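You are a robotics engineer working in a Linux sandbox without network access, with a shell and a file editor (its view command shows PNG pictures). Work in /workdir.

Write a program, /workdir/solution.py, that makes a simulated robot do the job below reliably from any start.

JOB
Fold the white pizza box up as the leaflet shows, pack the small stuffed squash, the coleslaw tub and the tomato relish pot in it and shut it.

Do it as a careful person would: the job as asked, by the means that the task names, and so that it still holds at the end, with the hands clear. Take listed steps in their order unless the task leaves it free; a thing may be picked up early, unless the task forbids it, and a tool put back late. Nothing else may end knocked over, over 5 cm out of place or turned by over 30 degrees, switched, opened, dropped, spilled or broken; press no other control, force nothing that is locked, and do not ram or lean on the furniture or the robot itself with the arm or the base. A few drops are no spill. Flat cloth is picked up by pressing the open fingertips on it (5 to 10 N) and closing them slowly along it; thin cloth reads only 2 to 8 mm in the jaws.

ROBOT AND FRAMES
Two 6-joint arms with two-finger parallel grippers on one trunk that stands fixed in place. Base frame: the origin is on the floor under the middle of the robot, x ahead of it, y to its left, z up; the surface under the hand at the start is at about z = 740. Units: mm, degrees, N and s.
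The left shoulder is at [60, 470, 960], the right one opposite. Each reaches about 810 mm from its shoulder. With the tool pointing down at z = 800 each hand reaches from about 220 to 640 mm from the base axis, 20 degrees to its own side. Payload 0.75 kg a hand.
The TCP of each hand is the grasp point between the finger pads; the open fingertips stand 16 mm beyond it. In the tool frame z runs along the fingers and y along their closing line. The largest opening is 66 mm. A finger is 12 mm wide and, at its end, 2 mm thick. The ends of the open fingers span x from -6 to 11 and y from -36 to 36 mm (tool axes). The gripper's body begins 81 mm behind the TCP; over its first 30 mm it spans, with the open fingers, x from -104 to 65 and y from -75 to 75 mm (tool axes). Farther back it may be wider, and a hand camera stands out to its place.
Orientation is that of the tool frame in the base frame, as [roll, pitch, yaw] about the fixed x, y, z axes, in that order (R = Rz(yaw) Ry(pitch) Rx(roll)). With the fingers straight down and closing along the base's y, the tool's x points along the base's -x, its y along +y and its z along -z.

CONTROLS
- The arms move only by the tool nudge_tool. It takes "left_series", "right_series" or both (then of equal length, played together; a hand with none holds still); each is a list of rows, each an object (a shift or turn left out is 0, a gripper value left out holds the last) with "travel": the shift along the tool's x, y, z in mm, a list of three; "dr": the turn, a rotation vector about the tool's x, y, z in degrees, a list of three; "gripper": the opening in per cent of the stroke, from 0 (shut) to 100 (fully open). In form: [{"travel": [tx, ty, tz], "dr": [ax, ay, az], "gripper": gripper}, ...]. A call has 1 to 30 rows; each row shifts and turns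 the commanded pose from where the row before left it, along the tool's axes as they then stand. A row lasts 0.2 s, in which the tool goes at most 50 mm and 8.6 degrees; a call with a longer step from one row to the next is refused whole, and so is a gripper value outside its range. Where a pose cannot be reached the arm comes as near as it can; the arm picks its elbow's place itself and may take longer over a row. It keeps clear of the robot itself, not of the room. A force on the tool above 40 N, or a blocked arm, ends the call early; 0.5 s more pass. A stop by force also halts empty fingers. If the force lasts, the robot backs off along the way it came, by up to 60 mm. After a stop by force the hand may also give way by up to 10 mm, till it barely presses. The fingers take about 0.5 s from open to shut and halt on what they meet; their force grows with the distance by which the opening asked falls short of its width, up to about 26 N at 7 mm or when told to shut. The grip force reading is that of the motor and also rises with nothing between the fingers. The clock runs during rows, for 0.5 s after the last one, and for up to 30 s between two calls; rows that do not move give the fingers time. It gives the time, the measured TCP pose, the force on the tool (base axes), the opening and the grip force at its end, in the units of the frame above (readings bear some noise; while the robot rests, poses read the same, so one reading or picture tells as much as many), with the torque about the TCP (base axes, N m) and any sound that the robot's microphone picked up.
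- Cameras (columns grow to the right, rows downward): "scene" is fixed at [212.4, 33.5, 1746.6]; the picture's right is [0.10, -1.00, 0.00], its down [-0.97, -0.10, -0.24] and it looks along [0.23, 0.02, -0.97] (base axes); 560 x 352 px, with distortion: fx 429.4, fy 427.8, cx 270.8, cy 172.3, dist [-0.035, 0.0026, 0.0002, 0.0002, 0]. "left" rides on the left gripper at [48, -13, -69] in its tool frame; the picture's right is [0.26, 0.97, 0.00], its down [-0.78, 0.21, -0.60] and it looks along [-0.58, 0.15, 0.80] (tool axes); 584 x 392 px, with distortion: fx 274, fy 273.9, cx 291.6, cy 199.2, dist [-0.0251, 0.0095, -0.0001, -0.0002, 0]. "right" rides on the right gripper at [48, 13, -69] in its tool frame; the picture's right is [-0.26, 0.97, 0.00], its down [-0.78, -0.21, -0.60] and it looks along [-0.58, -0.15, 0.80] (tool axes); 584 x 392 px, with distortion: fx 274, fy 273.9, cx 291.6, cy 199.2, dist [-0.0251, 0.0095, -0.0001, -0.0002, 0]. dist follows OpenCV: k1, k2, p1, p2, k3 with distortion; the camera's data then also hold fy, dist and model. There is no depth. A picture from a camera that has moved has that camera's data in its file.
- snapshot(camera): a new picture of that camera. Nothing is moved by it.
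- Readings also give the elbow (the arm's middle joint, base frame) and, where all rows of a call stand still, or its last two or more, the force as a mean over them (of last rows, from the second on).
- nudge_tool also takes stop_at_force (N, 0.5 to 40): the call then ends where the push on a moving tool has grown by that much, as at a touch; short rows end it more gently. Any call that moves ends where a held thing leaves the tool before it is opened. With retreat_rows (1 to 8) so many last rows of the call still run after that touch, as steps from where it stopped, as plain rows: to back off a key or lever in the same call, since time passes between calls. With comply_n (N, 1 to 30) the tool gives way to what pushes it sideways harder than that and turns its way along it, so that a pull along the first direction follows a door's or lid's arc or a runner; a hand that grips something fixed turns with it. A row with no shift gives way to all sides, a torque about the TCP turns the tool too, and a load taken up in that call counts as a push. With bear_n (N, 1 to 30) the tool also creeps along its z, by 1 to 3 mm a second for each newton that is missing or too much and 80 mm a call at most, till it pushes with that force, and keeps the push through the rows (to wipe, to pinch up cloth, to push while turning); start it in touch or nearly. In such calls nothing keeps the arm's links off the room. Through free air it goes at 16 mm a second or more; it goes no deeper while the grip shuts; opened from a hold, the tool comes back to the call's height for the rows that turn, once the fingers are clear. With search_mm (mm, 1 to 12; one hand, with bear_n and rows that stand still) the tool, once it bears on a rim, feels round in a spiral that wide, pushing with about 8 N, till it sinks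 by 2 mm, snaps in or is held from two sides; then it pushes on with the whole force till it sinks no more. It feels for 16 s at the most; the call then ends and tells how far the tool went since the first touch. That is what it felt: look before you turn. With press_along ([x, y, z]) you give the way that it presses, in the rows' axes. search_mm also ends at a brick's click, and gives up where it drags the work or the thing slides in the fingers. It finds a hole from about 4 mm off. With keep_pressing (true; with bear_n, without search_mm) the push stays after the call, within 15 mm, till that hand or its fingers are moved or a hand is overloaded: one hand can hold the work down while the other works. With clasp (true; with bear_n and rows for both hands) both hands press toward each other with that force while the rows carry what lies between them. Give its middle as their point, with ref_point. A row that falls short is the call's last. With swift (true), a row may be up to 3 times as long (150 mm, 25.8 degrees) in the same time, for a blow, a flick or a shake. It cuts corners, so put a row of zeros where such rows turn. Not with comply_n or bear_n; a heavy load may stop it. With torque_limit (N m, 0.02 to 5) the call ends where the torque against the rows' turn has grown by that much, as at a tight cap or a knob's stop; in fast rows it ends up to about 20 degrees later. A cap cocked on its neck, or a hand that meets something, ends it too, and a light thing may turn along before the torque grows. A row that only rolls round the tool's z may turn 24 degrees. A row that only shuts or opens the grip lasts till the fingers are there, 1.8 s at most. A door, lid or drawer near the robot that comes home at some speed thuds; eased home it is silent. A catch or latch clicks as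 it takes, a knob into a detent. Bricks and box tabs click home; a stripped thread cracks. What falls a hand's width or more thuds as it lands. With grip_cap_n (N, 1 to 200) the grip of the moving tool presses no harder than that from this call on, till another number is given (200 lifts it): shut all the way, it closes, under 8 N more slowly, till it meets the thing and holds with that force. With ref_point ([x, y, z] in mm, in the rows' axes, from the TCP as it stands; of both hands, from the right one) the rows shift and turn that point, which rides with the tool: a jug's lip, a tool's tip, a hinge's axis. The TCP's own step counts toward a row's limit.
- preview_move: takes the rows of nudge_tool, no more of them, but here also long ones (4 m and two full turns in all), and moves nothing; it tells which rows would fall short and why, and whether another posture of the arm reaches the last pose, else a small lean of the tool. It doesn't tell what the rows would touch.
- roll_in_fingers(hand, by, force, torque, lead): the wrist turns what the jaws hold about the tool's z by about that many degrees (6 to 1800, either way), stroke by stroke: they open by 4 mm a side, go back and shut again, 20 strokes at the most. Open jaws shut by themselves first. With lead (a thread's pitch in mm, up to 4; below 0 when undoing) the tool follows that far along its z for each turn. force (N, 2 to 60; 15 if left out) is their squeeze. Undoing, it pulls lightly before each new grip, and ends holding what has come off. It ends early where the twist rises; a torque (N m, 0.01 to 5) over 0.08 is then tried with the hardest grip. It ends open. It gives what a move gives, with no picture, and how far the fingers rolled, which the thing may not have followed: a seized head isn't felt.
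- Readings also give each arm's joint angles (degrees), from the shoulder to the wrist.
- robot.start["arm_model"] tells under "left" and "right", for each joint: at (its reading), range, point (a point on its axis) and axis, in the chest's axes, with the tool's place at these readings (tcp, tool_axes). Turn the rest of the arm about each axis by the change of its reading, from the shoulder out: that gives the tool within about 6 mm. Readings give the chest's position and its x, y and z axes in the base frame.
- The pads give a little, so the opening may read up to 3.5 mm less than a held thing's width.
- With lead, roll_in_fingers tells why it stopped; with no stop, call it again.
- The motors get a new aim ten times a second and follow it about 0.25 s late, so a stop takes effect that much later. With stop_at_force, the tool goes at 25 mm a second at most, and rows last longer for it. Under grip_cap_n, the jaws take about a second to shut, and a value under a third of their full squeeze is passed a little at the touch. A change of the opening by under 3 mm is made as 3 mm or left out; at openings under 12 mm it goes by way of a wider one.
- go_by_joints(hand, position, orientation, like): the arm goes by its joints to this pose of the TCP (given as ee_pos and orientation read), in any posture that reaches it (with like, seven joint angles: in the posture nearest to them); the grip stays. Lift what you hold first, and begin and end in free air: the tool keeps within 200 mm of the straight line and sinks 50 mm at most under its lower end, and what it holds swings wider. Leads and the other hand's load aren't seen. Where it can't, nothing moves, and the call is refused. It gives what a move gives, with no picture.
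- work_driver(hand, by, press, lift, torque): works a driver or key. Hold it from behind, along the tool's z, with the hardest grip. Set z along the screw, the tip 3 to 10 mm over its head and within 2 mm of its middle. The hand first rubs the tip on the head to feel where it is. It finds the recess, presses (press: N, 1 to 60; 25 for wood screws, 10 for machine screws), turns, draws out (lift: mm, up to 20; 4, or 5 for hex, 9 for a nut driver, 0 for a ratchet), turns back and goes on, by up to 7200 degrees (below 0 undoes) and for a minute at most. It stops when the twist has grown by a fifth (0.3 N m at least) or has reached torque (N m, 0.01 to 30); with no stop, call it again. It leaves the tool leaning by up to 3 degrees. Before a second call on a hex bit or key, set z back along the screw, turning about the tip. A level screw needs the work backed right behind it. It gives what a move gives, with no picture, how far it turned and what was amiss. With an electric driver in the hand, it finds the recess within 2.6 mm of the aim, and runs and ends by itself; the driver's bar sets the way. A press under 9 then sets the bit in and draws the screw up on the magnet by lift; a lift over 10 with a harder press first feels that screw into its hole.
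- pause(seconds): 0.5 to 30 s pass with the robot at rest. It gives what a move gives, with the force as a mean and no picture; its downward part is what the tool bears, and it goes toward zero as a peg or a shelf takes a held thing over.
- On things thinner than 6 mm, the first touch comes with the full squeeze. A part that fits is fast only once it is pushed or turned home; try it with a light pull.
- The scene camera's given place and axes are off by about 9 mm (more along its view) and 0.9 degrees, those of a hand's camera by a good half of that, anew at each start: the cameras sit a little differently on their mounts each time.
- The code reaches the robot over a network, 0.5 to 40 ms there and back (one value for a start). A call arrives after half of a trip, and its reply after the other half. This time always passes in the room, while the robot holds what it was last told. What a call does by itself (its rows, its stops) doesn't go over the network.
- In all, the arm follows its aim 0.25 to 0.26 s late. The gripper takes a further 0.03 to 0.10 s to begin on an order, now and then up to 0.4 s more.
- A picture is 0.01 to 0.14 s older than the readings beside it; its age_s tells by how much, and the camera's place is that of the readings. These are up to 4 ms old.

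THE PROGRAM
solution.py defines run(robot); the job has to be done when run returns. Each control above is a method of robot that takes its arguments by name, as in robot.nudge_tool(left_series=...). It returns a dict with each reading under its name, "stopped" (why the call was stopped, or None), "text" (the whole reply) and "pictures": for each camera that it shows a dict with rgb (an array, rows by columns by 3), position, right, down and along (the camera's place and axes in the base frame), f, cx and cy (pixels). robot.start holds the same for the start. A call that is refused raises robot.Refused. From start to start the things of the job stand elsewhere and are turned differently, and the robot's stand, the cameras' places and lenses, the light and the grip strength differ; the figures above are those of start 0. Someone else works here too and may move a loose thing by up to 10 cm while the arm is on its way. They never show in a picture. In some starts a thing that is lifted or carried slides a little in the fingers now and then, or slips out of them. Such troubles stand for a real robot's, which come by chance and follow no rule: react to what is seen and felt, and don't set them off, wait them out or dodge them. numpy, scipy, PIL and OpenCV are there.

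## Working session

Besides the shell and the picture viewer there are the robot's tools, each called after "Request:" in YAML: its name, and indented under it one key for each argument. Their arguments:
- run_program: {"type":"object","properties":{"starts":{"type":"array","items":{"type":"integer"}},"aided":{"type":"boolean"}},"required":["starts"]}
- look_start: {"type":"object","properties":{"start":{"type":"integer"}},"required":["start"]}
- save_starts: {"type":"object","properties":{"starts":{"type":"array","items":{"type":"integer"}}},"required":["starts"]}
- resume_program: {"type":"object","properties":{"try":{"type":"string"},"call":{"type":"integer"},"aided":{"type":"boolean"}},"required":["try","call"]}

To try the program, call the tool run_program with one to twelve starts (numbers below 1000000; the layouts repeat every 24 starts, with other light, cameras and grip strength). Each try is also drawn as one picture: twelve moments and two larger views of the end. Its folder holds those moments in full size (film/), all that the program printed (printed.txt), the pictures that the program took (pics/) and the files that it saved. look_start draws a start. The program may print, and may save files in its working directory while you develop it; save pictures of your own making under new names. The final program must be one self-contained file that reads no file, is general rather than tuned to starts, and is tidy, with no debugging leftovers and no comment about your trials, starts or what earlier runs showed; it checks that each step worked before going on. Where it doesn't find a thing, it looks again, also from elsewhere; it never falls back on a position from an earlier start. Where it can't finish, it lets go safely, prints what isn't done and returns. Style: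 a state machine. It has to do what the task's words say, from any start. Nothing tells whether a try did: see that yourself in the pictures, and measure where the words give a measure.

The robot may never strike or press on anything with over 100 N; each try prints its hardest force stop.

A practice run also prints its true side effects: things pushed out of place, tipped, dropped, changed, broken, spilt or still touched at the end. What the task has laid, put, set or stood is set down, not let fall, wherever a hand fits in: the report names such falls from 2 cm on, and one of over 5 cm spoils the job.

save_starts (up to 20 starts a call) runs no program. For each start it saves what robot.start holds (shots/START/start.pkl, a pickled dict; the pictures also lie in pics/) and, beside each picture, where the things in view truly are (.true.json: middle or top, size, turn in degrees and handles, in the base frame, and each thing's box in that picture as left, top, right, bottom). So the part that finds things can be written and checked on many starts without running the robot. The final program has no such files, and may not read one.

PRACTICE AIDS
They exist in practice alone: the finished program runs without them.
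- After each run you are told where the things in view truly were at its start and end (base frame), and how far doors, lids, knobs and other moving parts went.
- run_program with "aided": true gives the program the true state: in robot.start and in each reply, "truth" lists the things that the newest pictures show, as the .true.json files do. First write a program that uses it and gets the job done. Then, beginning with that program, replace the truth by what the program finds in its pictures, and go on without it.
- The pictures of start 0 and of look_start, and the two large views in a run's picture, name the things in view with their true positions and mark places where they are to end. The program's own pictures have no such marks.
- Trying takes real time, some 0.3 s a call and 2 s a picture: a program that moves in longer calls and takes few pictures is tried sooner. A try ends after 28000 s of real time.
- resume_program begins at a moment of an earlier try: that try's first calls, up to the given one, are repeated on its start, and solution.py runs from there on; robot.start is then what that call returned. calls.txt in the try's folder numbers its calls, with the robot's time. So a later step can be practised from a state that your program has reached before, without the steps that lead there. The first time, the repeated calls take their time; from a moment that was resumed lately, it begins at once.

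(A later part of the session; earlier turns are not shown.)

```bash
cd /workdir; cat src/g_fold.py
```

```text
# ---------------------------------------------------------------- folding

class Crease(NamedTuple):
    """How a panel is bent up. Card springs back by about half, so it is bent well past where it is to rest."""
    panel: int
    length: float
    places: tuple  # along the crease
    rest: float  # the least angle at which it has to stay
    goal: float  # of a stroke
    hold: float = 0
    sweep: tuple = ()  # goal, radius and hold of the stroke that folds a panel over once it stands
    beside: tuple = ()
    first: tuple = (30, 12)  # tilt and squeeze of the first stroke, in which only friction holds the edge
    squeeze: float = 9


FRONT_EARS = (NEAR_FRONT_EAR, FAR_FRONT_EAR)
SIDE_CREASES = [Crease(side, 48.6, (0, -45, 45), 79, 132, 0, (165, 30, 8), (EARS[sx, -1], EARS[sx, 1]))
                for sx, side in SIDES.items()]
# Squeezed harder, the roll buckles at the inner wall's crease instead.
ROLL_CREASE = Crease(TOP, 53, (-10, 15), 71, 135, 2, (150, 28, 3), (INNER, *FRONT_EARS), (44, 8), 8)
# The stroke that takes the front wall upright has to begin from well up.
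WALL_CREASE = Crease(FRONT, 51, (-10, 15), 25, 66, beside=(TOP, INNER, NEAR_SIDE, FAR_SIDE, *FRONT_EARS))
UPRIGHT_CREASE = WALL_CREASE._replace(rest=43, goal=86, hold=22)
LID_CREASES = [*(Crease(wing, 40.2, (0, -25, 25), 41, 88, 5) for wing in WINGS.values()),
               Crease(FLAP, 40.5, (0, -45, 45), 97, 125, 0, (178, 27, 10))]


class Stroke(Step):
    """The open fingers straddle a crease: the inner one holds the card down, the outer one takes the panel's edge up."""
    PRESS, STEEPEST, DEEPEST = 25, 47, 46
    ASIDE, LOW = 6, 20  # a panel that looks lower than this may be lying flat

    def __init__(self, crease, along, finger):
        panel = PANELS[crease.panel]
        self.crease, self.finger = crease, finger
        self.out, self.axis = panel.out, np.cross(panel.out, Z)
        self.middle = panel.crease + along * self.axis + Z * CARD / 2
        self.inset = 14  # of the inner fingertip, from the crease
        self.keys, self.spots = {1: [self.way(-7, OPEN, aside=self.ASIDE / 2)]}, [self.middle + self.out * (crease.length + 5)]
        self.inset = 40
        self.keys[1] += [self.way(0, OPEN, up=75), self.way(24, 50), self.way(self.STEEPEST, 40)]

    @classmethod
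    def options(cls, crease):
        return [cls(crease, along, finger) for along in crease.places for finger in (1, -1)]

    def way(self, tilt, width, press=0, up=0, aside=0, grip=None):
        return Way(self.middle + self.out * (aside - self.inset) + Z * up, turn(self.axis * tilt) @ frame(-Z, self.out * self.finger),
                   width, -self.finger, -Z * press - self.out * 2 * (press > 20), grip)

    def widest(self, rest):
        """The inset at which the outer finger just clears the edge of a panel at this angle."""
        return OPEN - self.crease.length * (1 if rest < self.LOW else cosd(rest) - .1 * sind(rest))

    def span(self, angle, tilt):
        """The opening with the panel at this angle and its edge on the outer finger, which tapers."""
        length, inset = self.crease.length, self.inset
        height = length * sind(angle - tilt) - inset * sind(tilt)
        return inset * cosd(tilt) + length * cosd(angle - tilt) - .1 * height + CARD / 2 * abs(sind(angle - tilt))

    def carried(self, rest, tilt):
        """The panel's angle if its edge stays where it first met the outer finger."""
        return tilt + np.degrees(np.arcsin(np.minimum(1, self.inset * sind(tilt) / self.crease.length + sind(rest))))

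    def carry_out(self, work):
        hand, crease = work.right, self.crease
        self.inset = min(self.widest(work.box.angles[crease.panel]) - 4, self.DEEPEST)
        work.approach(hand, self.way(0, OPEN, up=work.ceiling(), aside=self.ASIDE))
        level = self.land(work)
        rest = work.box.angles[crease.panel]
        if crease.sweep and rest > 52:
            reached = self.sweep(work, *crease.sweep)
            for ear in set(crease.beside) & set(EARS.values()) if crease in SIDE_CREASES else ():
                work.box = work.box.bent(ear, -9, 5)  # splayed by the floor
        else:
            reached = self.bend(work, rest, level)
        self.straighten(work, rest)
        work.expect(crease.panel, max(rest, .58 * (reached - 8)), crease.beside)
        work.withdraw(hand, [self.way(3, OPEN), self.way(3, OPEN, up=5, aside=-4),
                             self.way(0, OPEN, up=work.ceiling() + 10, aside=-4)], [crease.panel])
        if work.box.angles[crease.panel] < min(rest + 3, crease.rest):
            raise Setback("the card did not come up")

    def land(self, work):
        """Set the inner fingertip down and check where; returns the tilt at which the stroke begins."""
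        hand, aside = work.right, self.ASIDE
        for _ in range(3):
            rest = work.box.angles[self.crease.panel]
            self.inset = min(self.widest(rest) - 4, self.DEEPEST)
            if rest < self.LOW:
                work.home_in(hand, work.placed([self.way(-2, OPEN, up=16, aside=aside), self.way(-7, OPEN, up=11)]))
                level = self.rock(work)
            else:
                work.home_in(hand, work.placed([self.way(0, OPEN, up=10, aside=aside), self.way(0, OPEN, up=6)]))
                work.touch(hand, self.way(0, OPEN, 16))
                level = 0
            work.see(hand, [HELD])
            self.inset = (self.middle - work.box.local(hand.tip(-self.finger))) @ self.out
            if 4 < self.inset < self.widest(work.box.angles[self.crease.panel]) + 1 and (rest >= self.LOW or level < -.6):
                work.bear(hand, work.placed([self.way(level, OPEN, self.PRESS)]))
                return level
            work.move(hand, work.placed([self.way(0, OPEN), self.way(0, OPEN, up=10)]))
            aside = 0
        raise Setback("the fingers do not come down across the crease")

    def rock(self, work):
        """Touch the table with the outer fingertip and the card with the inner; returns the tilt at which both touch."""
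        hand = work.right
        work.bear(hand, work.placed([self.way(-7, OPEN, up=5), self.way(-7, OPEN, 20, up=5)]))
        outer = hand.tip(self.finger)[2]
        work.bear(hand, work.placed([self.way(1, OPEN, 20)]))
        inner = hand.tip(-self.finger)[2]
        hand.raised(TABLE + CARD - inner)
        return np.degrees((outer - inner) / OPEN)

    def bend(self, work, rest, level):
        """Pinch the edge and lean inward about the inner fingertip; returns about how far the panel got."""
        hand, goal = work.right, self.crease.goal
        steepest, squeeze = self.crease.first if rest < 7 else (self.STEEPEST, self.crease.squeeze)
        tilts, slack = np.arange(10, steepest + 1), np.clip(self.inset, 6, 11)
        top = tilts[min(np.searchsorted(self.carried(rest, tilts), goal), len(tilts) - 1)]
        ways = []
        for tilt in np.linspace(level, top, 10):
            angle = min(goal, self.carried(rest, tilt), tilt + max(45, rest + (goal - top - rest) * tilt / top))
            width = self.span(angle, tilt)
            ways.append(self.way(tilt, width - 2 * bool(ways), self.PRESS, grip=max(width - slack, self.span(goal, tilt) - 3)))
        work.bear(hand, work.placed(ways[:1] * 3), grip_cap_n=squeeze)
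        if not work.bear(hand, work.placed(ways[1:])):
            return (rest + angle) / 2
        if goal > 100 and angle > top + 42:
            widths = np.linspace(hand.opening, self.span(goal, top), 5)[[1, 2, 3, 4, 4]]
            work.move(hand, work.placed([self.way(top, width, self.PRESS) for width in widths]), swing=6, grip_cap_n=14)
            angle = goal
        if self.crease.hold and angle > goal - 10:
            work.wait(self.crease.hold)
        return angle

    def sweep(self, work, goal, radius, hold):
        """Fold a standing panel over with the outer fingertip on its face."""
        poses = [(15, 62), (28, 54)]
        for angle in np.linspace(110, goal, 6):
            out, up = self.inset + radius * cosd(angle) + 2.4 * sind(angle), radius * sind(angle) - 2.4 * cosd(angle) - 1.4
            poses.append((min(self.STEEPEST, atand(up, out)), np.hypot(out, up)))
        if work.bear(work.right, work.placed([self.way(*pose, self.PRESS - 2) for pose in poses]), grip_cap_n=200):
            work.wait(hold)
            work.move(work.right, work.placed([self.way(tilt, width + 3, 18) for tilt, width in poses[-2:0:-1]]))
        return goal

    def straighten(self, work, rest):
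        """Let the panel spring back and stand the hand upright again, still holding the card down."""
        hand = work.right
        along = hand.pose()[1][:, 2] @ work.box.axes
        top, width = max(atand(along @ self.out, -along[2]), 1), hand.opening
        ways = [self.way(top, width, 20, grip=width + 4)]
        for share in np.linspace(1, 0, int(top / 8) + 2)[1:]:
            ways.append(self.way(top * share, OPEN - max(0, 62 - width) * share ** (4 if rest < 7 else 1.4), 18))
        work.move(hand, work.placed(ways))


class WallStroke(Stroke):
    """The front wall is raised by its top corner. Once it is upright, the inner finger eases the roll back open a little."""
    STEEPEST, ASIDE = 45, 12

    def bend(self, work, rest, level):
        reached, hand = super().bend(work, rest, level), work.right
        for side in SIDES.values():
            work.box = work.box.bent(side, min(work.box.angles[side], 78), 5)  # the ears ride up on the wall
        if reached > 76:
            ways = work.placed([self.way(tilt, self.span(reached + 2 * (tilt < 20), tilt), self.PRESS)
                                for tilt in (40, 33, 26, 19, 12, 6, 3)])
            if work.bear(hand, ways[:4], each=2, grip_cap_n=10) and work.bear(hand, ways[4:], each=2, grip_cap_n=14):
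                work.wait(8)
            work.box = work.box.bent(TOP, 64, 5)
        return reached


class Orbit(Step):
    """One fingertip holds the floor down near a corner while the other goes round it and pushes the ear in, low down.

    Places are given from the corner: along the flat ear, inward, and with a lean that keeps the finger off the ear's top.
    """
    ANCHOR, PRESS, HOLD, REST = (-30, 25), 23, 3, 66
    PATH = [(12, -26, 6), (29, -4, 14), (30, 4, 14), (29, 12, 14), (25.5, 20, 12), (20, 26.5, 9), (12.5, 32, 6),
            (4, 35, 3), (-5.5, 36, 0), (-16, 33.5, 0)]
    BACK = [(-5.5, 36, 0), (4, 36, 0), (22, 25, 0)]

    def __init__(self, corner, finger):
        self.corner, self.finger = corner, finger
        self.keys = {1: [self.way(self.PATH[0], up=75)] + [self.way(place) for place in self.PATH[:2] + self.PATH[3::3]]}
        self.spots = [self.keys[1][1].point]

    @classmethod
    def options(cls, corner):
        return [cls(corner, finger) for finger in (1, -1)]

    def way(self, place, press=0, up=0):
        (sx, sy), (along, inward, leaning) = self.corner, place
        anchor = vec(sx * (SIDE_X - self.ANCHOR[1]), sy * (EAR_Y + self.ANCHOR[0]), CARD)
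        span = vec(-sx * (inward - self.ANCHOR[1]), sy * (along - self.ANCHOR[0]), 0)
        closing, onward = unit(span), sx * sy * np.cross(Z, unit(span))
        if np.cross(self.finger * closing, -Z) @ onward < 0:
            leaning *= 1.6
        axes = turn(np.cross(closing, Z) * 4.5) @ frame(onward * sind(leaning) - Z * cosd(leaning), self.finger * closing)
        return Way(anchor + Z * (up + 5 * sind(leaning)), axes, min(OPEN, norm(span)), -self.finger, -Z * press)

    def carry_out(self, work):
        hand, ear, first, last = work.right, EARS[self.corner], self.PATH[0], self.BACK[-1]
        work.approach(hand, self.way(first, up=work.ceiling()))
        work.home_in(hand, work.placed([self.way(first, up=8)]))
        work.touch(hand, self.way(first, 16))
        if work.move(hand, work.placed([self.way(place, self.PRESS) for place in self.PATH]), grip_cap_n=200):
            work.wait(self.HOLD)
        work.move(hand, work.placed([self.way(place, self.PRESS - 4) for place in self.BACK]))
        work.expect(ear, self.REST, [SIDES[self.corner[0]]])
        above = self.way(last, up=work.ceiling())
        work.withdraw(hand, [self.way(last), above, above._replace(width=OPEN)], [ear])


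class SecondOrbit(Orbit):
    """A back ear is folded almost onto its side, so that it stays square and the back wall can rise behind it."""
    ANCHOR, PRESS, HOLD, REST = (-22, 63), 20, 5, 99
    PATH = [(37, 32, 0), (24, 33, 0), (10, 35, 0), (-5, 35, 0), (-18, 32, 0), (-28, 27, 0), (-32, 24, 0)]
    BACK = [(-28, 27, 0), (-18, 32, 0), (-5, 35, 0), (10, 35, 0), (22, 33, 0)]


class Lock(Step):
    """Push the front wall upright, roll its inner wall over the ears and squeeze the tabs into their slots."""
    DRIFTS, REACH, ROLL = (0, 55, 105), 33, 8.2
    WIDE, CLOSE, STRIDE = 48, 36, 21  # openings

    def __init__(self, x, finger):
        self.x, self.finger = x, finger
        self.keys = {1: [self.way(122, 110, -20, OPEN), self.way(30, 50, -20, OPEN), self.way(20, 45, 34, 50),
                         self.way(25, 10, 12, 30)]}

    @classmethod
    def options(cls):
        return [cls(-10, 1), cls(10, -1)]

    def way(self, y, z, tilt, width, press=0, pull=0, outer=False, grip=None):
        """A waypoint of the inner fingertip, or of the outer one."""
        return Way(vec(self.x, y, z), about(0, tilt) @ frame(-Z, Y * self.finger), width,
                   self.finger if outer else -self.finger, -Z * press - Y * pull, grip)

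    def go(self, work, *ways, **options):
        return work.move(work.right, work.placed(ways), step=6, swing=6, **options)

    def where(self, work, outer=False):
        return work.box.local(work.right.tip(self.finger if outer else -self.finger))[1:]

    def carry_out(self, work):
        hand = work.right
        if front_stands(work.box):
            work.approach(hand, self.way(WALL_Y + 8, 110, 0, OPEN, outer=True))
            work.glide(hand, work.placed([self.way(WALL_Y + 8, 20, 0, OPEN, outer=True)]))
        else:
            work.approach(hand, self.way(*self.first_touch(work.box) + (13, 45), -20, OPEN))
            if not (self.push_up(work) and (self.roll_over(work) or self.free_ears(work) and self.roll_over(work))):
                self.give_up(work)
                return
        clicked = self.seat(work) or self.seat(work)
        work.box = work.box.moved(work.box.axes @ Y * (self.where(work, outer=True)[0] - WALL_Y - 5))
        rising = self.way(WALL_Y + 6, 110, 0, hand.opening, outer=True)
        if clicked:
            work.box = self.standing(work.box, 96.5, 1.5)
            work.withdraw(hand, [rising, rising._replace(width=OPEN)], [FRONT])
        else:
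            work.move(hand, work.placed([rising, rising._replace(width=OPEN)]), free=True)
            work.decide(hand, [self.standing(work.box, 100, 4), self.standing(work.box, 68, 8),
                               self.loose(work.box.moved(work.box.axes @ Y * -20), 25)])

    def give_up(self, work):
        """Let the walls spring back."""
        y, z = self.where(work)
        work.box = self.loose(work.box.moved(work.box.axes @ Y * (y - 52)), 4)
        work.withdraw(work.right, [self.way(52, z + 4, -15, OPEN), self.way(80, 85, -15, OPEN), self.way(95, 115, -10, OPEN)], [FRONT])

    @staticmethod
    def standing(box, inner, doubt):
        for panel in (FRONT, *SIDES.values(), *FRONT_EARS):
            box = box.bent(panel, 89.3, 1.5)
        return box.bent(TOP, 131 - inner / 2, doubt).bent(INNER, inner, doubt)

    @staticmethod
    def loose(box, inner):
        for panel, angle in (*((side, 86) for side in SIDES.values()), *((ear, 80) for ear in FRONT_EARS)):
            box = box.bent(panel, angle, 6)
        return box.bent(FRONT, 44, 12).bent(TOP, 72, 8).bent(INNER, inner, 3 + inner / 3)

    def first_touch(self, box):
        """A point of the inner wall that leaves the fingertip room to slide toward its edge."""
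        wall, inner = box.angles[FRONT], box.angles[[FRONT, TOP, INNER]].sum()
        return vec(WALL_Y + WALL * cosd(wall) + self.REACH * cosd(inner) + 2.4 * sind(inner),
                   CARD / 2 + WALL * sind(wall) + self.REACH * sind(inner) - 2.4 * cosd(inner))

    def push_up(self, work):
        """The inner fingertip draws the box along by the inner wall while it takes that down onto the ears.

        This raises the front wall, and the outer finger closes up behind it. Tells whether it came up far enough.
        """
        (y, z), wide, close = self.first_touch(work.box), self.WIDE, self.CLOSE
        work.home_in(work.right, work.placed([self.way(y + 11, z + 1, -20, wide)]), within=2.5)
        self.go(work, self.way(y - 2, z - 1, -20, wide), self.way(y - 29, z - 4, -20, wide, 1, 1), self.way(y - 48, 62, -20, wide, 2, 1),
                self.way(y - 67, 58, -17, wide, 3, 2), grip_cap_n=200)
        self.go(work, self.way(y - 76, 55, -15, close + 5, 4, 3), self.way(y - 84, 52.5, -12, close, 6, 3))
        self.go(work, self.way(y - 87, 52, -12, close, 12, 4))
        if self.where(work)[1] > 51:
            self.go(work, self.way(y - 94, 55, -12, close, 6, 4), self.way(y - 104, 51, -12, close, 14, 5))
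        return 34 < self.where(work)[1] < 53

    def roll_over(self, work):
        """The inner fingertip takes the inner wall down to the front wall; tells whether nothing was in the way."""
        hand = work.right
        y, z = self.where(work)
        hinge = y + hand.opening - self.ROLL
        hand.settle(-Z * np.clip(hand.force[2], 4, 18) - Y * 2)
        for slope, radius, tilt, press, slack in ((20, 29, -10, 12, 0), (30, 30, -5, 12, 0), (41, 32, 0, 12, 0),
                                                  (54, 34, 2, 12, 0), (67, 35, 3, 10, 0), (80, 33, 4, 7, -2)):
            inward, down = radius * cosd(slope) + 1.4 * sind(slope), radius * sind(slope) - 1.4 * cosd(slope)
            z = min(z, WALL + CARD / 2 - down)
            self.go(work, self.way(hinge - inward, z, tilt, self.ROLL + inward + slack, press, 2 * (slope < 35)), grip_cap_n=200)
            if work.overloaded or self.where(work)[1] > max(z + 3.5, 43):
                return False
        return True

    def free_ears(self, work):
        """Ears that the inner wall has dragged inward block it. The outer fingertip feels for the wall's top and holds it,
        while the inner one lets them spring back. Tells whether the wall stayed up.
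        """
        hand = work.right
        y, z = self.where(work)
        self.go(work, *(self.way(y, z, -12, width, 14, 2) for width in (hand.opening, 30, 26, 22, 22, 22)), grip_cap_n=4)
        (y, z), span = self.where(work), hand.opening
        if span < 24:
            return False
        hand.settle(hand.aim.push)
        over, onto = np.degrees((vec(58, 50.5) - z) / span)
        self.go(work, self.way(y, z, -12, span + 4, 14, 2, grip=span + 4), self.way(y, z, over, span + 4, 14, 2))
        self.go(work, *[self.way(y, z, over, span - 5, 14, 2)] * 2, self.way(y, z, onto, span - 5, 16, 2), grip_cap_n=200)
        y, z = self.where(work, outer=True)
        for ways in ([self.way(y, z, onto - 3, span - 5, 23, 6, True), self.way(y - 3, z, -12, span - 5, 23, 9, True)],
                     [self.way(y - 7, z, -17, self.STRIDE, 23, 9, True)] * 2):
            self.go(work, *ways)
            if self.where(work, outer=True)[1] < min(z - 3.5, 46.5):
                return False
        self.go(work, self.way(y - 7, z, 0, self.STRIDE, 21, 7, True), self.way(y - 7, z, 8, self.STRIDE, 17, 5, True))
        self.step_off(work)
        return True

    def step_off(self, work):
        """The inner fingertip takes the load over, near its crease, and the outer finger goes back behind the wall."""
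        y, z = self.where(work)
        work.right.settle(-Z * 17)
        self.go(work, self.way(y, z - 1, 20, self.STRIDE, 13, 1), self.way(y - 1, z - 1, 34, self.STRIDE, 9, 1))
        z += np.clip(z - 2 - self.where(work)[1], 0, 6) - 1
        self.go(work, self.way(y - 1, z, 34, self.STRIDE, 9, 1), *[self.way(y - 1, z, 34, self.WIDE, 9, 1)] * 2)
        self.go(work, self.way(y + 6, z, -12, self.WIDE, 9, 1))
        self.go(work, self.way(y + 5, z, -12, self.CLOSE, 9, 1))

    def seat(self, work):
        """The tabs jam on the floor short of their slots; rocking the squeezed wall walks them on.

        They sink in when it is let go; tells whether they were heard to.
        """
        hand, work.heard = work.right, ""
        y = self.where(work, outer=True)[0]
        for tilts in ((5, 5, 5, 5), *[(13, 13, -5, -5, 5)] * 9):
            self.go(work, *(self.way(y, 20, tilt, 12, outer=True, grip=0) for tilt in tilts), grip_cap_n=200)
            if hand.opening < 9.4 or "click" in work.heard:
                break
        self.go(work, *[self.way(y, 13, 3, 12, outer=True, grip=0)] * 2)
        y, z = self.where(work, outer=True)
        self.go(work, *[self.way(y + 4, z, 3, 30 if hand.opening < 11.5 else 50, outer=True)] * 3)
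        return "click" in work.heard
```

```bash
cd /workdir; cat src/h_lid.py src/j_main.py
```

```text
# ---------------------------------------------------------------- the lid

def by_lid(x, along, out, back, total):
    """A point along the lid from its crease and out from its inner face, with the back wall and the lid at these angles."""
    return (vec(x, -WALL_Y - WALL * cosd(back), CARD / 2 + WALL * sind(back))
            + along * vec(0, -cosd(total), sind(total)) + out * vec(0, sind(total), cosd(total)))


class RaiseLid(Step):
    """The left hand holds the floor down. The right one lifts the lid by a wing, then takes it in the fork of its
    fingers and leans it far over the box, so that it stays standing."""
    side = -1
    PRESS, FARTHEST = 19, 152
    ANCHORS = (5, -79, 27), (16, -62, 26), (14, -80, 33)  # place, heading and tilt at which the hand clears the front wall

    def __init__(self, box, y, heading, tilt, wing, finger):
        ahead = vec(cosd(heading), sind(heading), 0)
        self.anchor = Way(vec(-20, y, CARD), frame(ahead * sind(tilt) - Z * cosd(tilt), -ahead), 0)
        self.wing, self.finger, self.flat = wing, finger, lid_angle(box) < 14
        self.keys = {-1: [self.anchor.shifted(Z * 90), self.anchor, self.retreat()],
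                     1: [self.fork(22, back=90)] + [self.fork(angle) for angle in (22, 60, 97, 125, self.FARTHEST)]}
        self.more_keys = {1: [self.pinch(0, 50, 95), self.pinch(0, 50), self.pinch(62)]} if self.flat else {}

    @classmethod
    def options(cls, box):
        return [cls(box, *anchor, wing, finger) for anchor in cls.ANCHORS for wing in (1, -1) for finger in (1, -1)]

    def retreat(self):
        return self.anchor.shifted(vec(-10, 170, 135))

    def pinch(self, angle, width=3, height=9, inset=2):
        return Way(by_lid(self.wing * (LID_X - inset), 75, height, angle, angle), about(0, -.45 * angle) @ frame(-Z, -X),
                   width, self.wing, grip=0 if width <= 3 else None)

    def fork(self, angle, width=OPEN, off=0, down=0, back=0):
        """The lower fingertip lies on the lid's outer face, and the flap between the fingers."""
        axes = about(0, np.clip(160 - angle, 12, 75)) @ frame(-Z, Y * self.finger)
        point = by_lid(0, 113 + np.clip((70 - angle) / 3, 0, 15), -CARD / 2 - off, min(angle, 90), angle)
        return Way(point - back * axes[:, 2], axes, width, -self.finger, down * vec(0, cosd(angle), -sind(angle)))

    def carry_out(self, work):
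        left = work.left
        work.approach(left, self.anchor.shifted(Z * 90)._replace(width=OPEN))
        work.glide(left, work.placed([self.anchor.shifted(Z * 60), self.anchor.shifted(Z * 10)]), grip_cap_n=200)
        work.touch(left, self.anchor._replace(push=-Z * self.PRESS))
        if self.flat:
            self.lift(work)
        self.lean_over(work)
        for panel, angle, doubt in ((BACK, 46, 7), (LID, 30, 7), (NEAR_WING, 38, 6), (FAR_WING, 38, 6), (FLAP, 103, 3)):
            work.box = work.box.bent(panel, angle, doubt)
        work.park([work.right], work.ceiling() + 15)
        work.glide(left, [left.here()._replace(width=OPEN)] * 3)
        if not work.see(left) or work.box.doubts[[BACK, LID]].max() > 4:
            work.find(left, (BACK, LID))

    def lift(self, work):
        hand = work.right
        work.approach(hand, self.pinch(0, OPEN, 95, 6))
        work.home_in(hand, work.placed([self.pinch(0, 52, 50, 6), self.pinch(0, 52, 9, 6)]))
        closing = [self.pinch(0, *way) for way in ((36, 6, 4), (28, 7, 3), (20, 8), (12, 9))]
        work.move(hand, work.placed(closing + [self.pinch(0)] * 4), grip_cap_n=200)
        if not 1 < hand.opening < 7:
            raise Setback("the lid's wing is not between the fingers")
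        if not work.move(hand, work.placed([self.pinch(angle) for angle in (10, 20, 30, 40, 50, 62)]), step=12, grip_cap_n=16):
            work.box = work.box.bent(BACK, 10, 8)
            raise Setback("the lid's wing slipped away")
        work.wait(4)
        work.move(hand, work.placed([self.pinch(angle) for angle in (50, 40, 32)]), step=20)
        work.move(hand, work.placed([self.pinch(32, width, inset=5) for width in (15, 30, 45, 50)]))
        work.box = work.box.bent(BACK, 21, 6).bent(WINGS[self.wing], 50, 4)
        work.withdraw(hand, [self.pinch(32, 50, inset=5).shifted(Z * 50), self.pinch(0, OPEN, 160, 5)])
        if lid_angle(work.box) < 14:
            raise Setback("the lid has not come up")

    def lean_over(self, work):
        hand, left, start = work.right, work.left, lid_angle(work.box)
        work.travel(hand, self.fork(start, off=9, back=90).placed(work.box), work.ceiling() + 30)
        work.home_in(hand, work.placed([self.fork(start, off=9, back=55)]), within=2.5)
        work.glide(hand, work.placed([self.fork(start, off=9)]), step=20)
        work.move(hand, work.placed([self.fork(angle) for angle in np.linspace(start, 97, 9)]), step=15, free=True)
        for more in (0, 3, 6):  # only a firm push toward its crease keeps the lid from shoving the box away
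            work.move(hand, work.placed([self.fork(97, 46)] * 2 * (not more) + [self.fork(97, 46, down=8 + more)]), grip_cap_n=200)
            if hand.force[2] > 7:
                break
        work.move(left, work.placed([self.anchor, self.anchor.shifted(-85 * self.anchor.axes[:, 2]), self.retreat()]))
        onward = ((105, 46, 7 + more), (115, 46, 5 + .7 * more), (125, 46, 3 + .3 * more), (135, 50, 0), (145, 50, 0), (self.FARTHEST, 50, 0))
        if work.move(hand, work.placed([self.fork(angle, width, down=down) for angle, width, down in onward]), step=12):
            work.wait(10)
        work.move(hand, work.placed([self.fork(angle, 52) for angle in (140, 130, 120)]
                                    + [self.fork(angle, off=.9 * (120 - angle)) for angle in (110, 100, 90, 80)]
                                    + [self.fork(80, off=36, back=60)]), step=15)


class Clasp(Step):
    """With shut fingers, each hand lays a wing in by its edge, and both bring the lid down between them.

    Near the end the fingers roll inward from the wings' edges onto the lid's, so that the walls can pass.
    """
    ALONG, LEAD, DRIFT, OUT, ROLLED = 105, 7, 19, 26.5, 147

    def __init__(self, box):
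        self.back, self.start = box.angles[BACK], lid_angle(box)
        self.wings = {side: box.angles[wing] for side, wing in WINGS.items()}
        self.keys = {side: [self.lookout(side), self.on_wing(side, self.start, 0, gap=45),
                            self.on_wing(side, self.start, .7), self.on_wing(side, 105, .7), self.on_wing(side, 122, 1),
                            self.on_wing(side, self.ROLLED, 1), self.on_lid(side, 173, 9), self.on_lid(side, 173, 12, gap=25, up=70)]
                     for side in WINGS}

    def point(self, x, along, out, total):
        share = np.clip((total - self.start) / (135 - self.start), 0, 1)
        return by_lid(x, along, out, self.back + (90 - self.back) * share, total) + Y * self.DRIFT * share

    @staticmethod
    def axes(side, total, out):
        trail = np.interp(total, [77, 110, 150, 175], [36, 28, 8, 0])
        return frame(-vec(side * sind(out), -cosd(out) * sind(trail), cosd(out) * cosd(trail)), -X)

    def lookout(self, side):
        return Way(vec(side * 185, -110, 225), self.axes(side, 175, self.OUT))

    def on_wing(self, side, total, share, press=0, gap=0):
        wing = self.wings[side] + (93 - self.wings[side]) * share
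        x = LID_X + 40 * cosd(wing) + CARD / 2 * sind(wing) + 1.1 + gap
        return Way(self.point(side * x, self.ALONG, 40 * sind(wing) + self.LEAD, total), self.axes(side, total, self.OUT),
                   0, push=-X * side * press)

    def on_lid(self, side, total, out, press=0, gap=0, up=0):
        fingers = self.axes(side, self.ROLLED, self.OUT)[:, 2]
        depth = (40 + self.LEAD + CARD / 2) / (fingers @ vec(0, sind(self.ROLLED), cosd(self.ROLLED)))
        along = self.ALONG - depth * (fingers @ vec(0, -cosd(self.ROLLED), sind(self.ROLLED)))
        axes = self.axes(side, total, out)
        contact = self.point(side * (LID_X + CARD / 2 + gap), along, -CARD / 2, total) + Z * up
        return Way(contact + axes @ vec(0, -side * (2.08 + .434 * depth), depth), axes, 0, push=-X * side * press)

    def both(self, work, way, poses, **options):
        return work.go({hand: work.placed([way(side, *pose) for pose in poses]) for side, hand in work.hands.items()}, **options)

    def carry_out(self, work):
        work.approach(work.right, self.lookout(1))
        work.travel(work.left, self.lookout(-1).placed(work.box), work.ceiling())
        work.align(work.left)
        self.__init__(work.box)
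        for side, hand in work.hands.items():
            work.home_in(hand, work.placed([self.on_wing(side, self.start, 0, gap=gap) for gap in (45, 12)]), grip_cap_n=200)
        laying = [(self.start, share, press) for share, press in ((0, 0), (.15, 0), (.3, 1), (.45, 2), (.6, 3), (.7, 4))]
        rising = [(total, .7, 5) for total in np.linspace(self.start, max(self.start, 110), 6)[1:]]
        tucking = [(114, .8, 6), (118, .9, 7)] + [(total, 1, 8) for total in range(122, self.ROLLED + 1, 5)]
        rolling = [(self.ROLLED + k, out, 8) for k, out in enumerate((21, 15, 9))] + [(total, 9, 8) for total in (154, 159, 164, 169, 173)]
        stages = ([(self.on_wing, laying), (self.on_wing, rising)] + [(self.on_wing, [pose] * 2) for pose in tucking]
                  + [(self.on_lid, [pose] * 2) for pose in rolling])
        if not all(self.both(work, way, poses) for way, poses in stages):
            work.box = work.box.bent(BACK, 60, 14).bent(LID, 45, 14)
            raise Setback("the lid would not come down")
        self.both(work, self.on_lid, [(173, 9, 4), (173, 9), (173, 9, 0, 15), (173, 12, 0, 25, 70)])
        work.park([work.left], 90)
        work.glide(work.right, [work.right.here().shifted(Z * 40)._replace(width=OPEN)])
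        shut = work.box.bent(BACK, 87, 3).bent(LID, 77, 6).bent(NEAR_WING, 89, 2).bent(FAR_WING, 89, 2)
        work.decide(work.right, [shut, work.box.bent(BACK, 55, 10).bent(LID, 42, 10)])


class Press(Step):
    """Push the lid down until it is flush with the walls."""
    SPOT = vec(0, 52, WALL + CARD)

    def __init__(self, heading, tilt):
        self.way = Way(self.SPOT, lean(heading, tilt), 0)
        self.keys = {1: [self.way.shifted(Z * 85), self.way]}

    @classmethod
    def options(cls):
        return [cls(heading, tilt) for tilt in (0, 18) for heading in (90, 135, 45, 0, 180)]

    def carry_out(self, work):
        hand, above = work.right, self.way.shifted(Z * 85)._replace(width=OPEN)
        work.approach(hand, above)
        work.home_in(hand, work.placed([self.way.shifted(Z * 62)]), grip_cap_n=200)
        work.move(hand, work.placed([self.way]), step=8)
        for press in (3, 6, 9, 13, 17):
            if work.box.local(hand.tip())[2] > self.SPOT[2] + 1.5:
                work.move(hand, work.placed([self.way._replace(push=-Z * press)]))
        work.wait(8)
        work.box = work.box.bent(BACK, 89, 2).bent(LID, 88, 5)
        work.withdraw(hand, [self.way, self.way.shifted(Z * 40), above], [LID])


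# ---------------------------------------------------------------- the job

class Job:
    """The state machine. A state looks at what is left to do, does one piece of it and names the state that follows."""

    PATIENCE = 22

    def __init__(self, robot):
        self.work = Workplace(robot)

    def run(self, state="survey"):
        visits = collections.Counter()
        while state != "done":
            visits[state] += 1
            if visits[state] > self.PATIENCE:
                print(f"Not done: the job got no further than '{state.replace('_', ' ')}'.")
                break
            try:
                state = getattr(self, state)()
                self.work.setbacks = 0
            except (Setback, self.work.robot.Refused, ValueError, cv2.error) as trouble:
                print(f"{state.replace('_', ' ')}: {trouble}")
                visits[state] += 1
                self.work.setbacks += 1
                self.work.let_go()

    def step(self, tasks, later=()):
        """Carry out a step for one of the tasks; tells whether there was any."""
        if tasks:
            step = self.work.choose(tasks, later)
            if not step:
                raise Setback("there is no room to work at the box")
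            self.work.enlist(step.side)
            step.carry_out(self.work)
        return bool(tasks)

    def strokes(self, creases, kind=Stroke):
        """Tasks for the creases that do not stand yet, the most advanced first."""
        angles = self.work.box.angles
        return [kind.options(crease) for crease in sorted(creases, key=lambda crease: -angles[crease.panel])
                if angles[crease.panel] + angles[INNER] * (crease.panel == TOP) < crease.rest]

    def orbits(self, kind, corners):
        return [kind.options(corner) for corner in corners if self.work.box.angles[EARS[corner]] < kind.REST - 12]

    def survey(self):
        self.work.survey()
        return "raise_sides"

    def raise_sides(self):
        return "raise_sides" if self.step(self.strokes(SIDE_CREASES), self.orbits(Orbit, EARS)) else "turn_ears"

    def turn_ears(self):
        return "turn_ears" if self.step(self.orbits(Orbit, EARS), [Lock.options()]) else "crease_roll"

    def crease_roll(self):
        return "crease_roll" if self.step(self.strokes([ROLL_CREASE]), [Lock.options()]) else "raise_front"

    def raise_front(self):
        return "raise_front" if self.step(self.strokes([WALL_CREASE], WallStroke), [Lock.options()]) else "set_front"

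    def set_front(self):
        self.step([WallStroke.options(UPRIGHT_CREASE)], [Lock.options()])
        return "lock_front" if self.work.box.angles[FRONT] > UPRIGHT_CREASE.rest else "raise_front"

    def lock_front(self):
        if not front_locked(self.work.box):
            self.step([Lock.options()])
        return "square_ears" if front_locked(self.work.box) else "lock_front" if front_stands(self.work.box) else "raise_front"

    def square_ears(self):
        tasks = self.orbits(SecondOrbit, [(-1, -1), (1, -1)])
        return "square_ears" if self.step(tasks, self.strokes(LID_CREASES)) else "bend_flaps"

    def bend_flaps(self):
        later = [RaiseLid.options(self.work.box)]
        return "bend_flaps" if self.step(self.strokes(LID_CREASES), later) else "raise_lid"

    def raise_lid(self):
        if lid_angle(self.work.box) > 62:
            return "pack"
        self.step([RaiseLid.options(self.work.box)])
        return "raise_lid"

    def pack(self):
        work = self.work
        left = [food for food in FOODS if food not in work.packed]
        if not left:
            work.check_packing()
            return "tuck_lid" if len(work.packed) == len(FOODS) else "pack"
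        if any(food not in work.items for food in left):
            work.find_food([food for food in left if food not in work.items])
        tasks = [task for task in (Pack.options(work, work.items[food]) for food in left) if task]
        steps = (work.choose([task], tasks[index + 1:]) for index, task in enumerate(tasks))
        step = next(filter(None, steps), None) or Fetch.option(work, work.items[left[0]])
        if not step:
            work.doubt(work.items[left[0]])
            raise Setback(f"the {left[0].name} is out of reach")
        work.enlist(step.side)
        step.carry_out(work)
        return "pack"

    def tuck_lid(self):
        if lid_angle(self.work.box) > 145:
            return "press_lid"
        self.step([[Clasp(self.work.box)]])
        return "tuck_lid"

    def press_lid(self):
        angle = lid_angle(self.work.box)
        if angle > 174 or angle <= 145:
            return "clear_hands" if angle > 145 else "tuck_lid"
        self.step([Press.options()])
        return "press_lid"

    def clear_hands(self):
        self.work.park(self.work.hands.values(), self.work.ceiling())
        print("The box is folded, packed and shut.")
        return "done"


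def run(robot):
    Job(robot).run()
```

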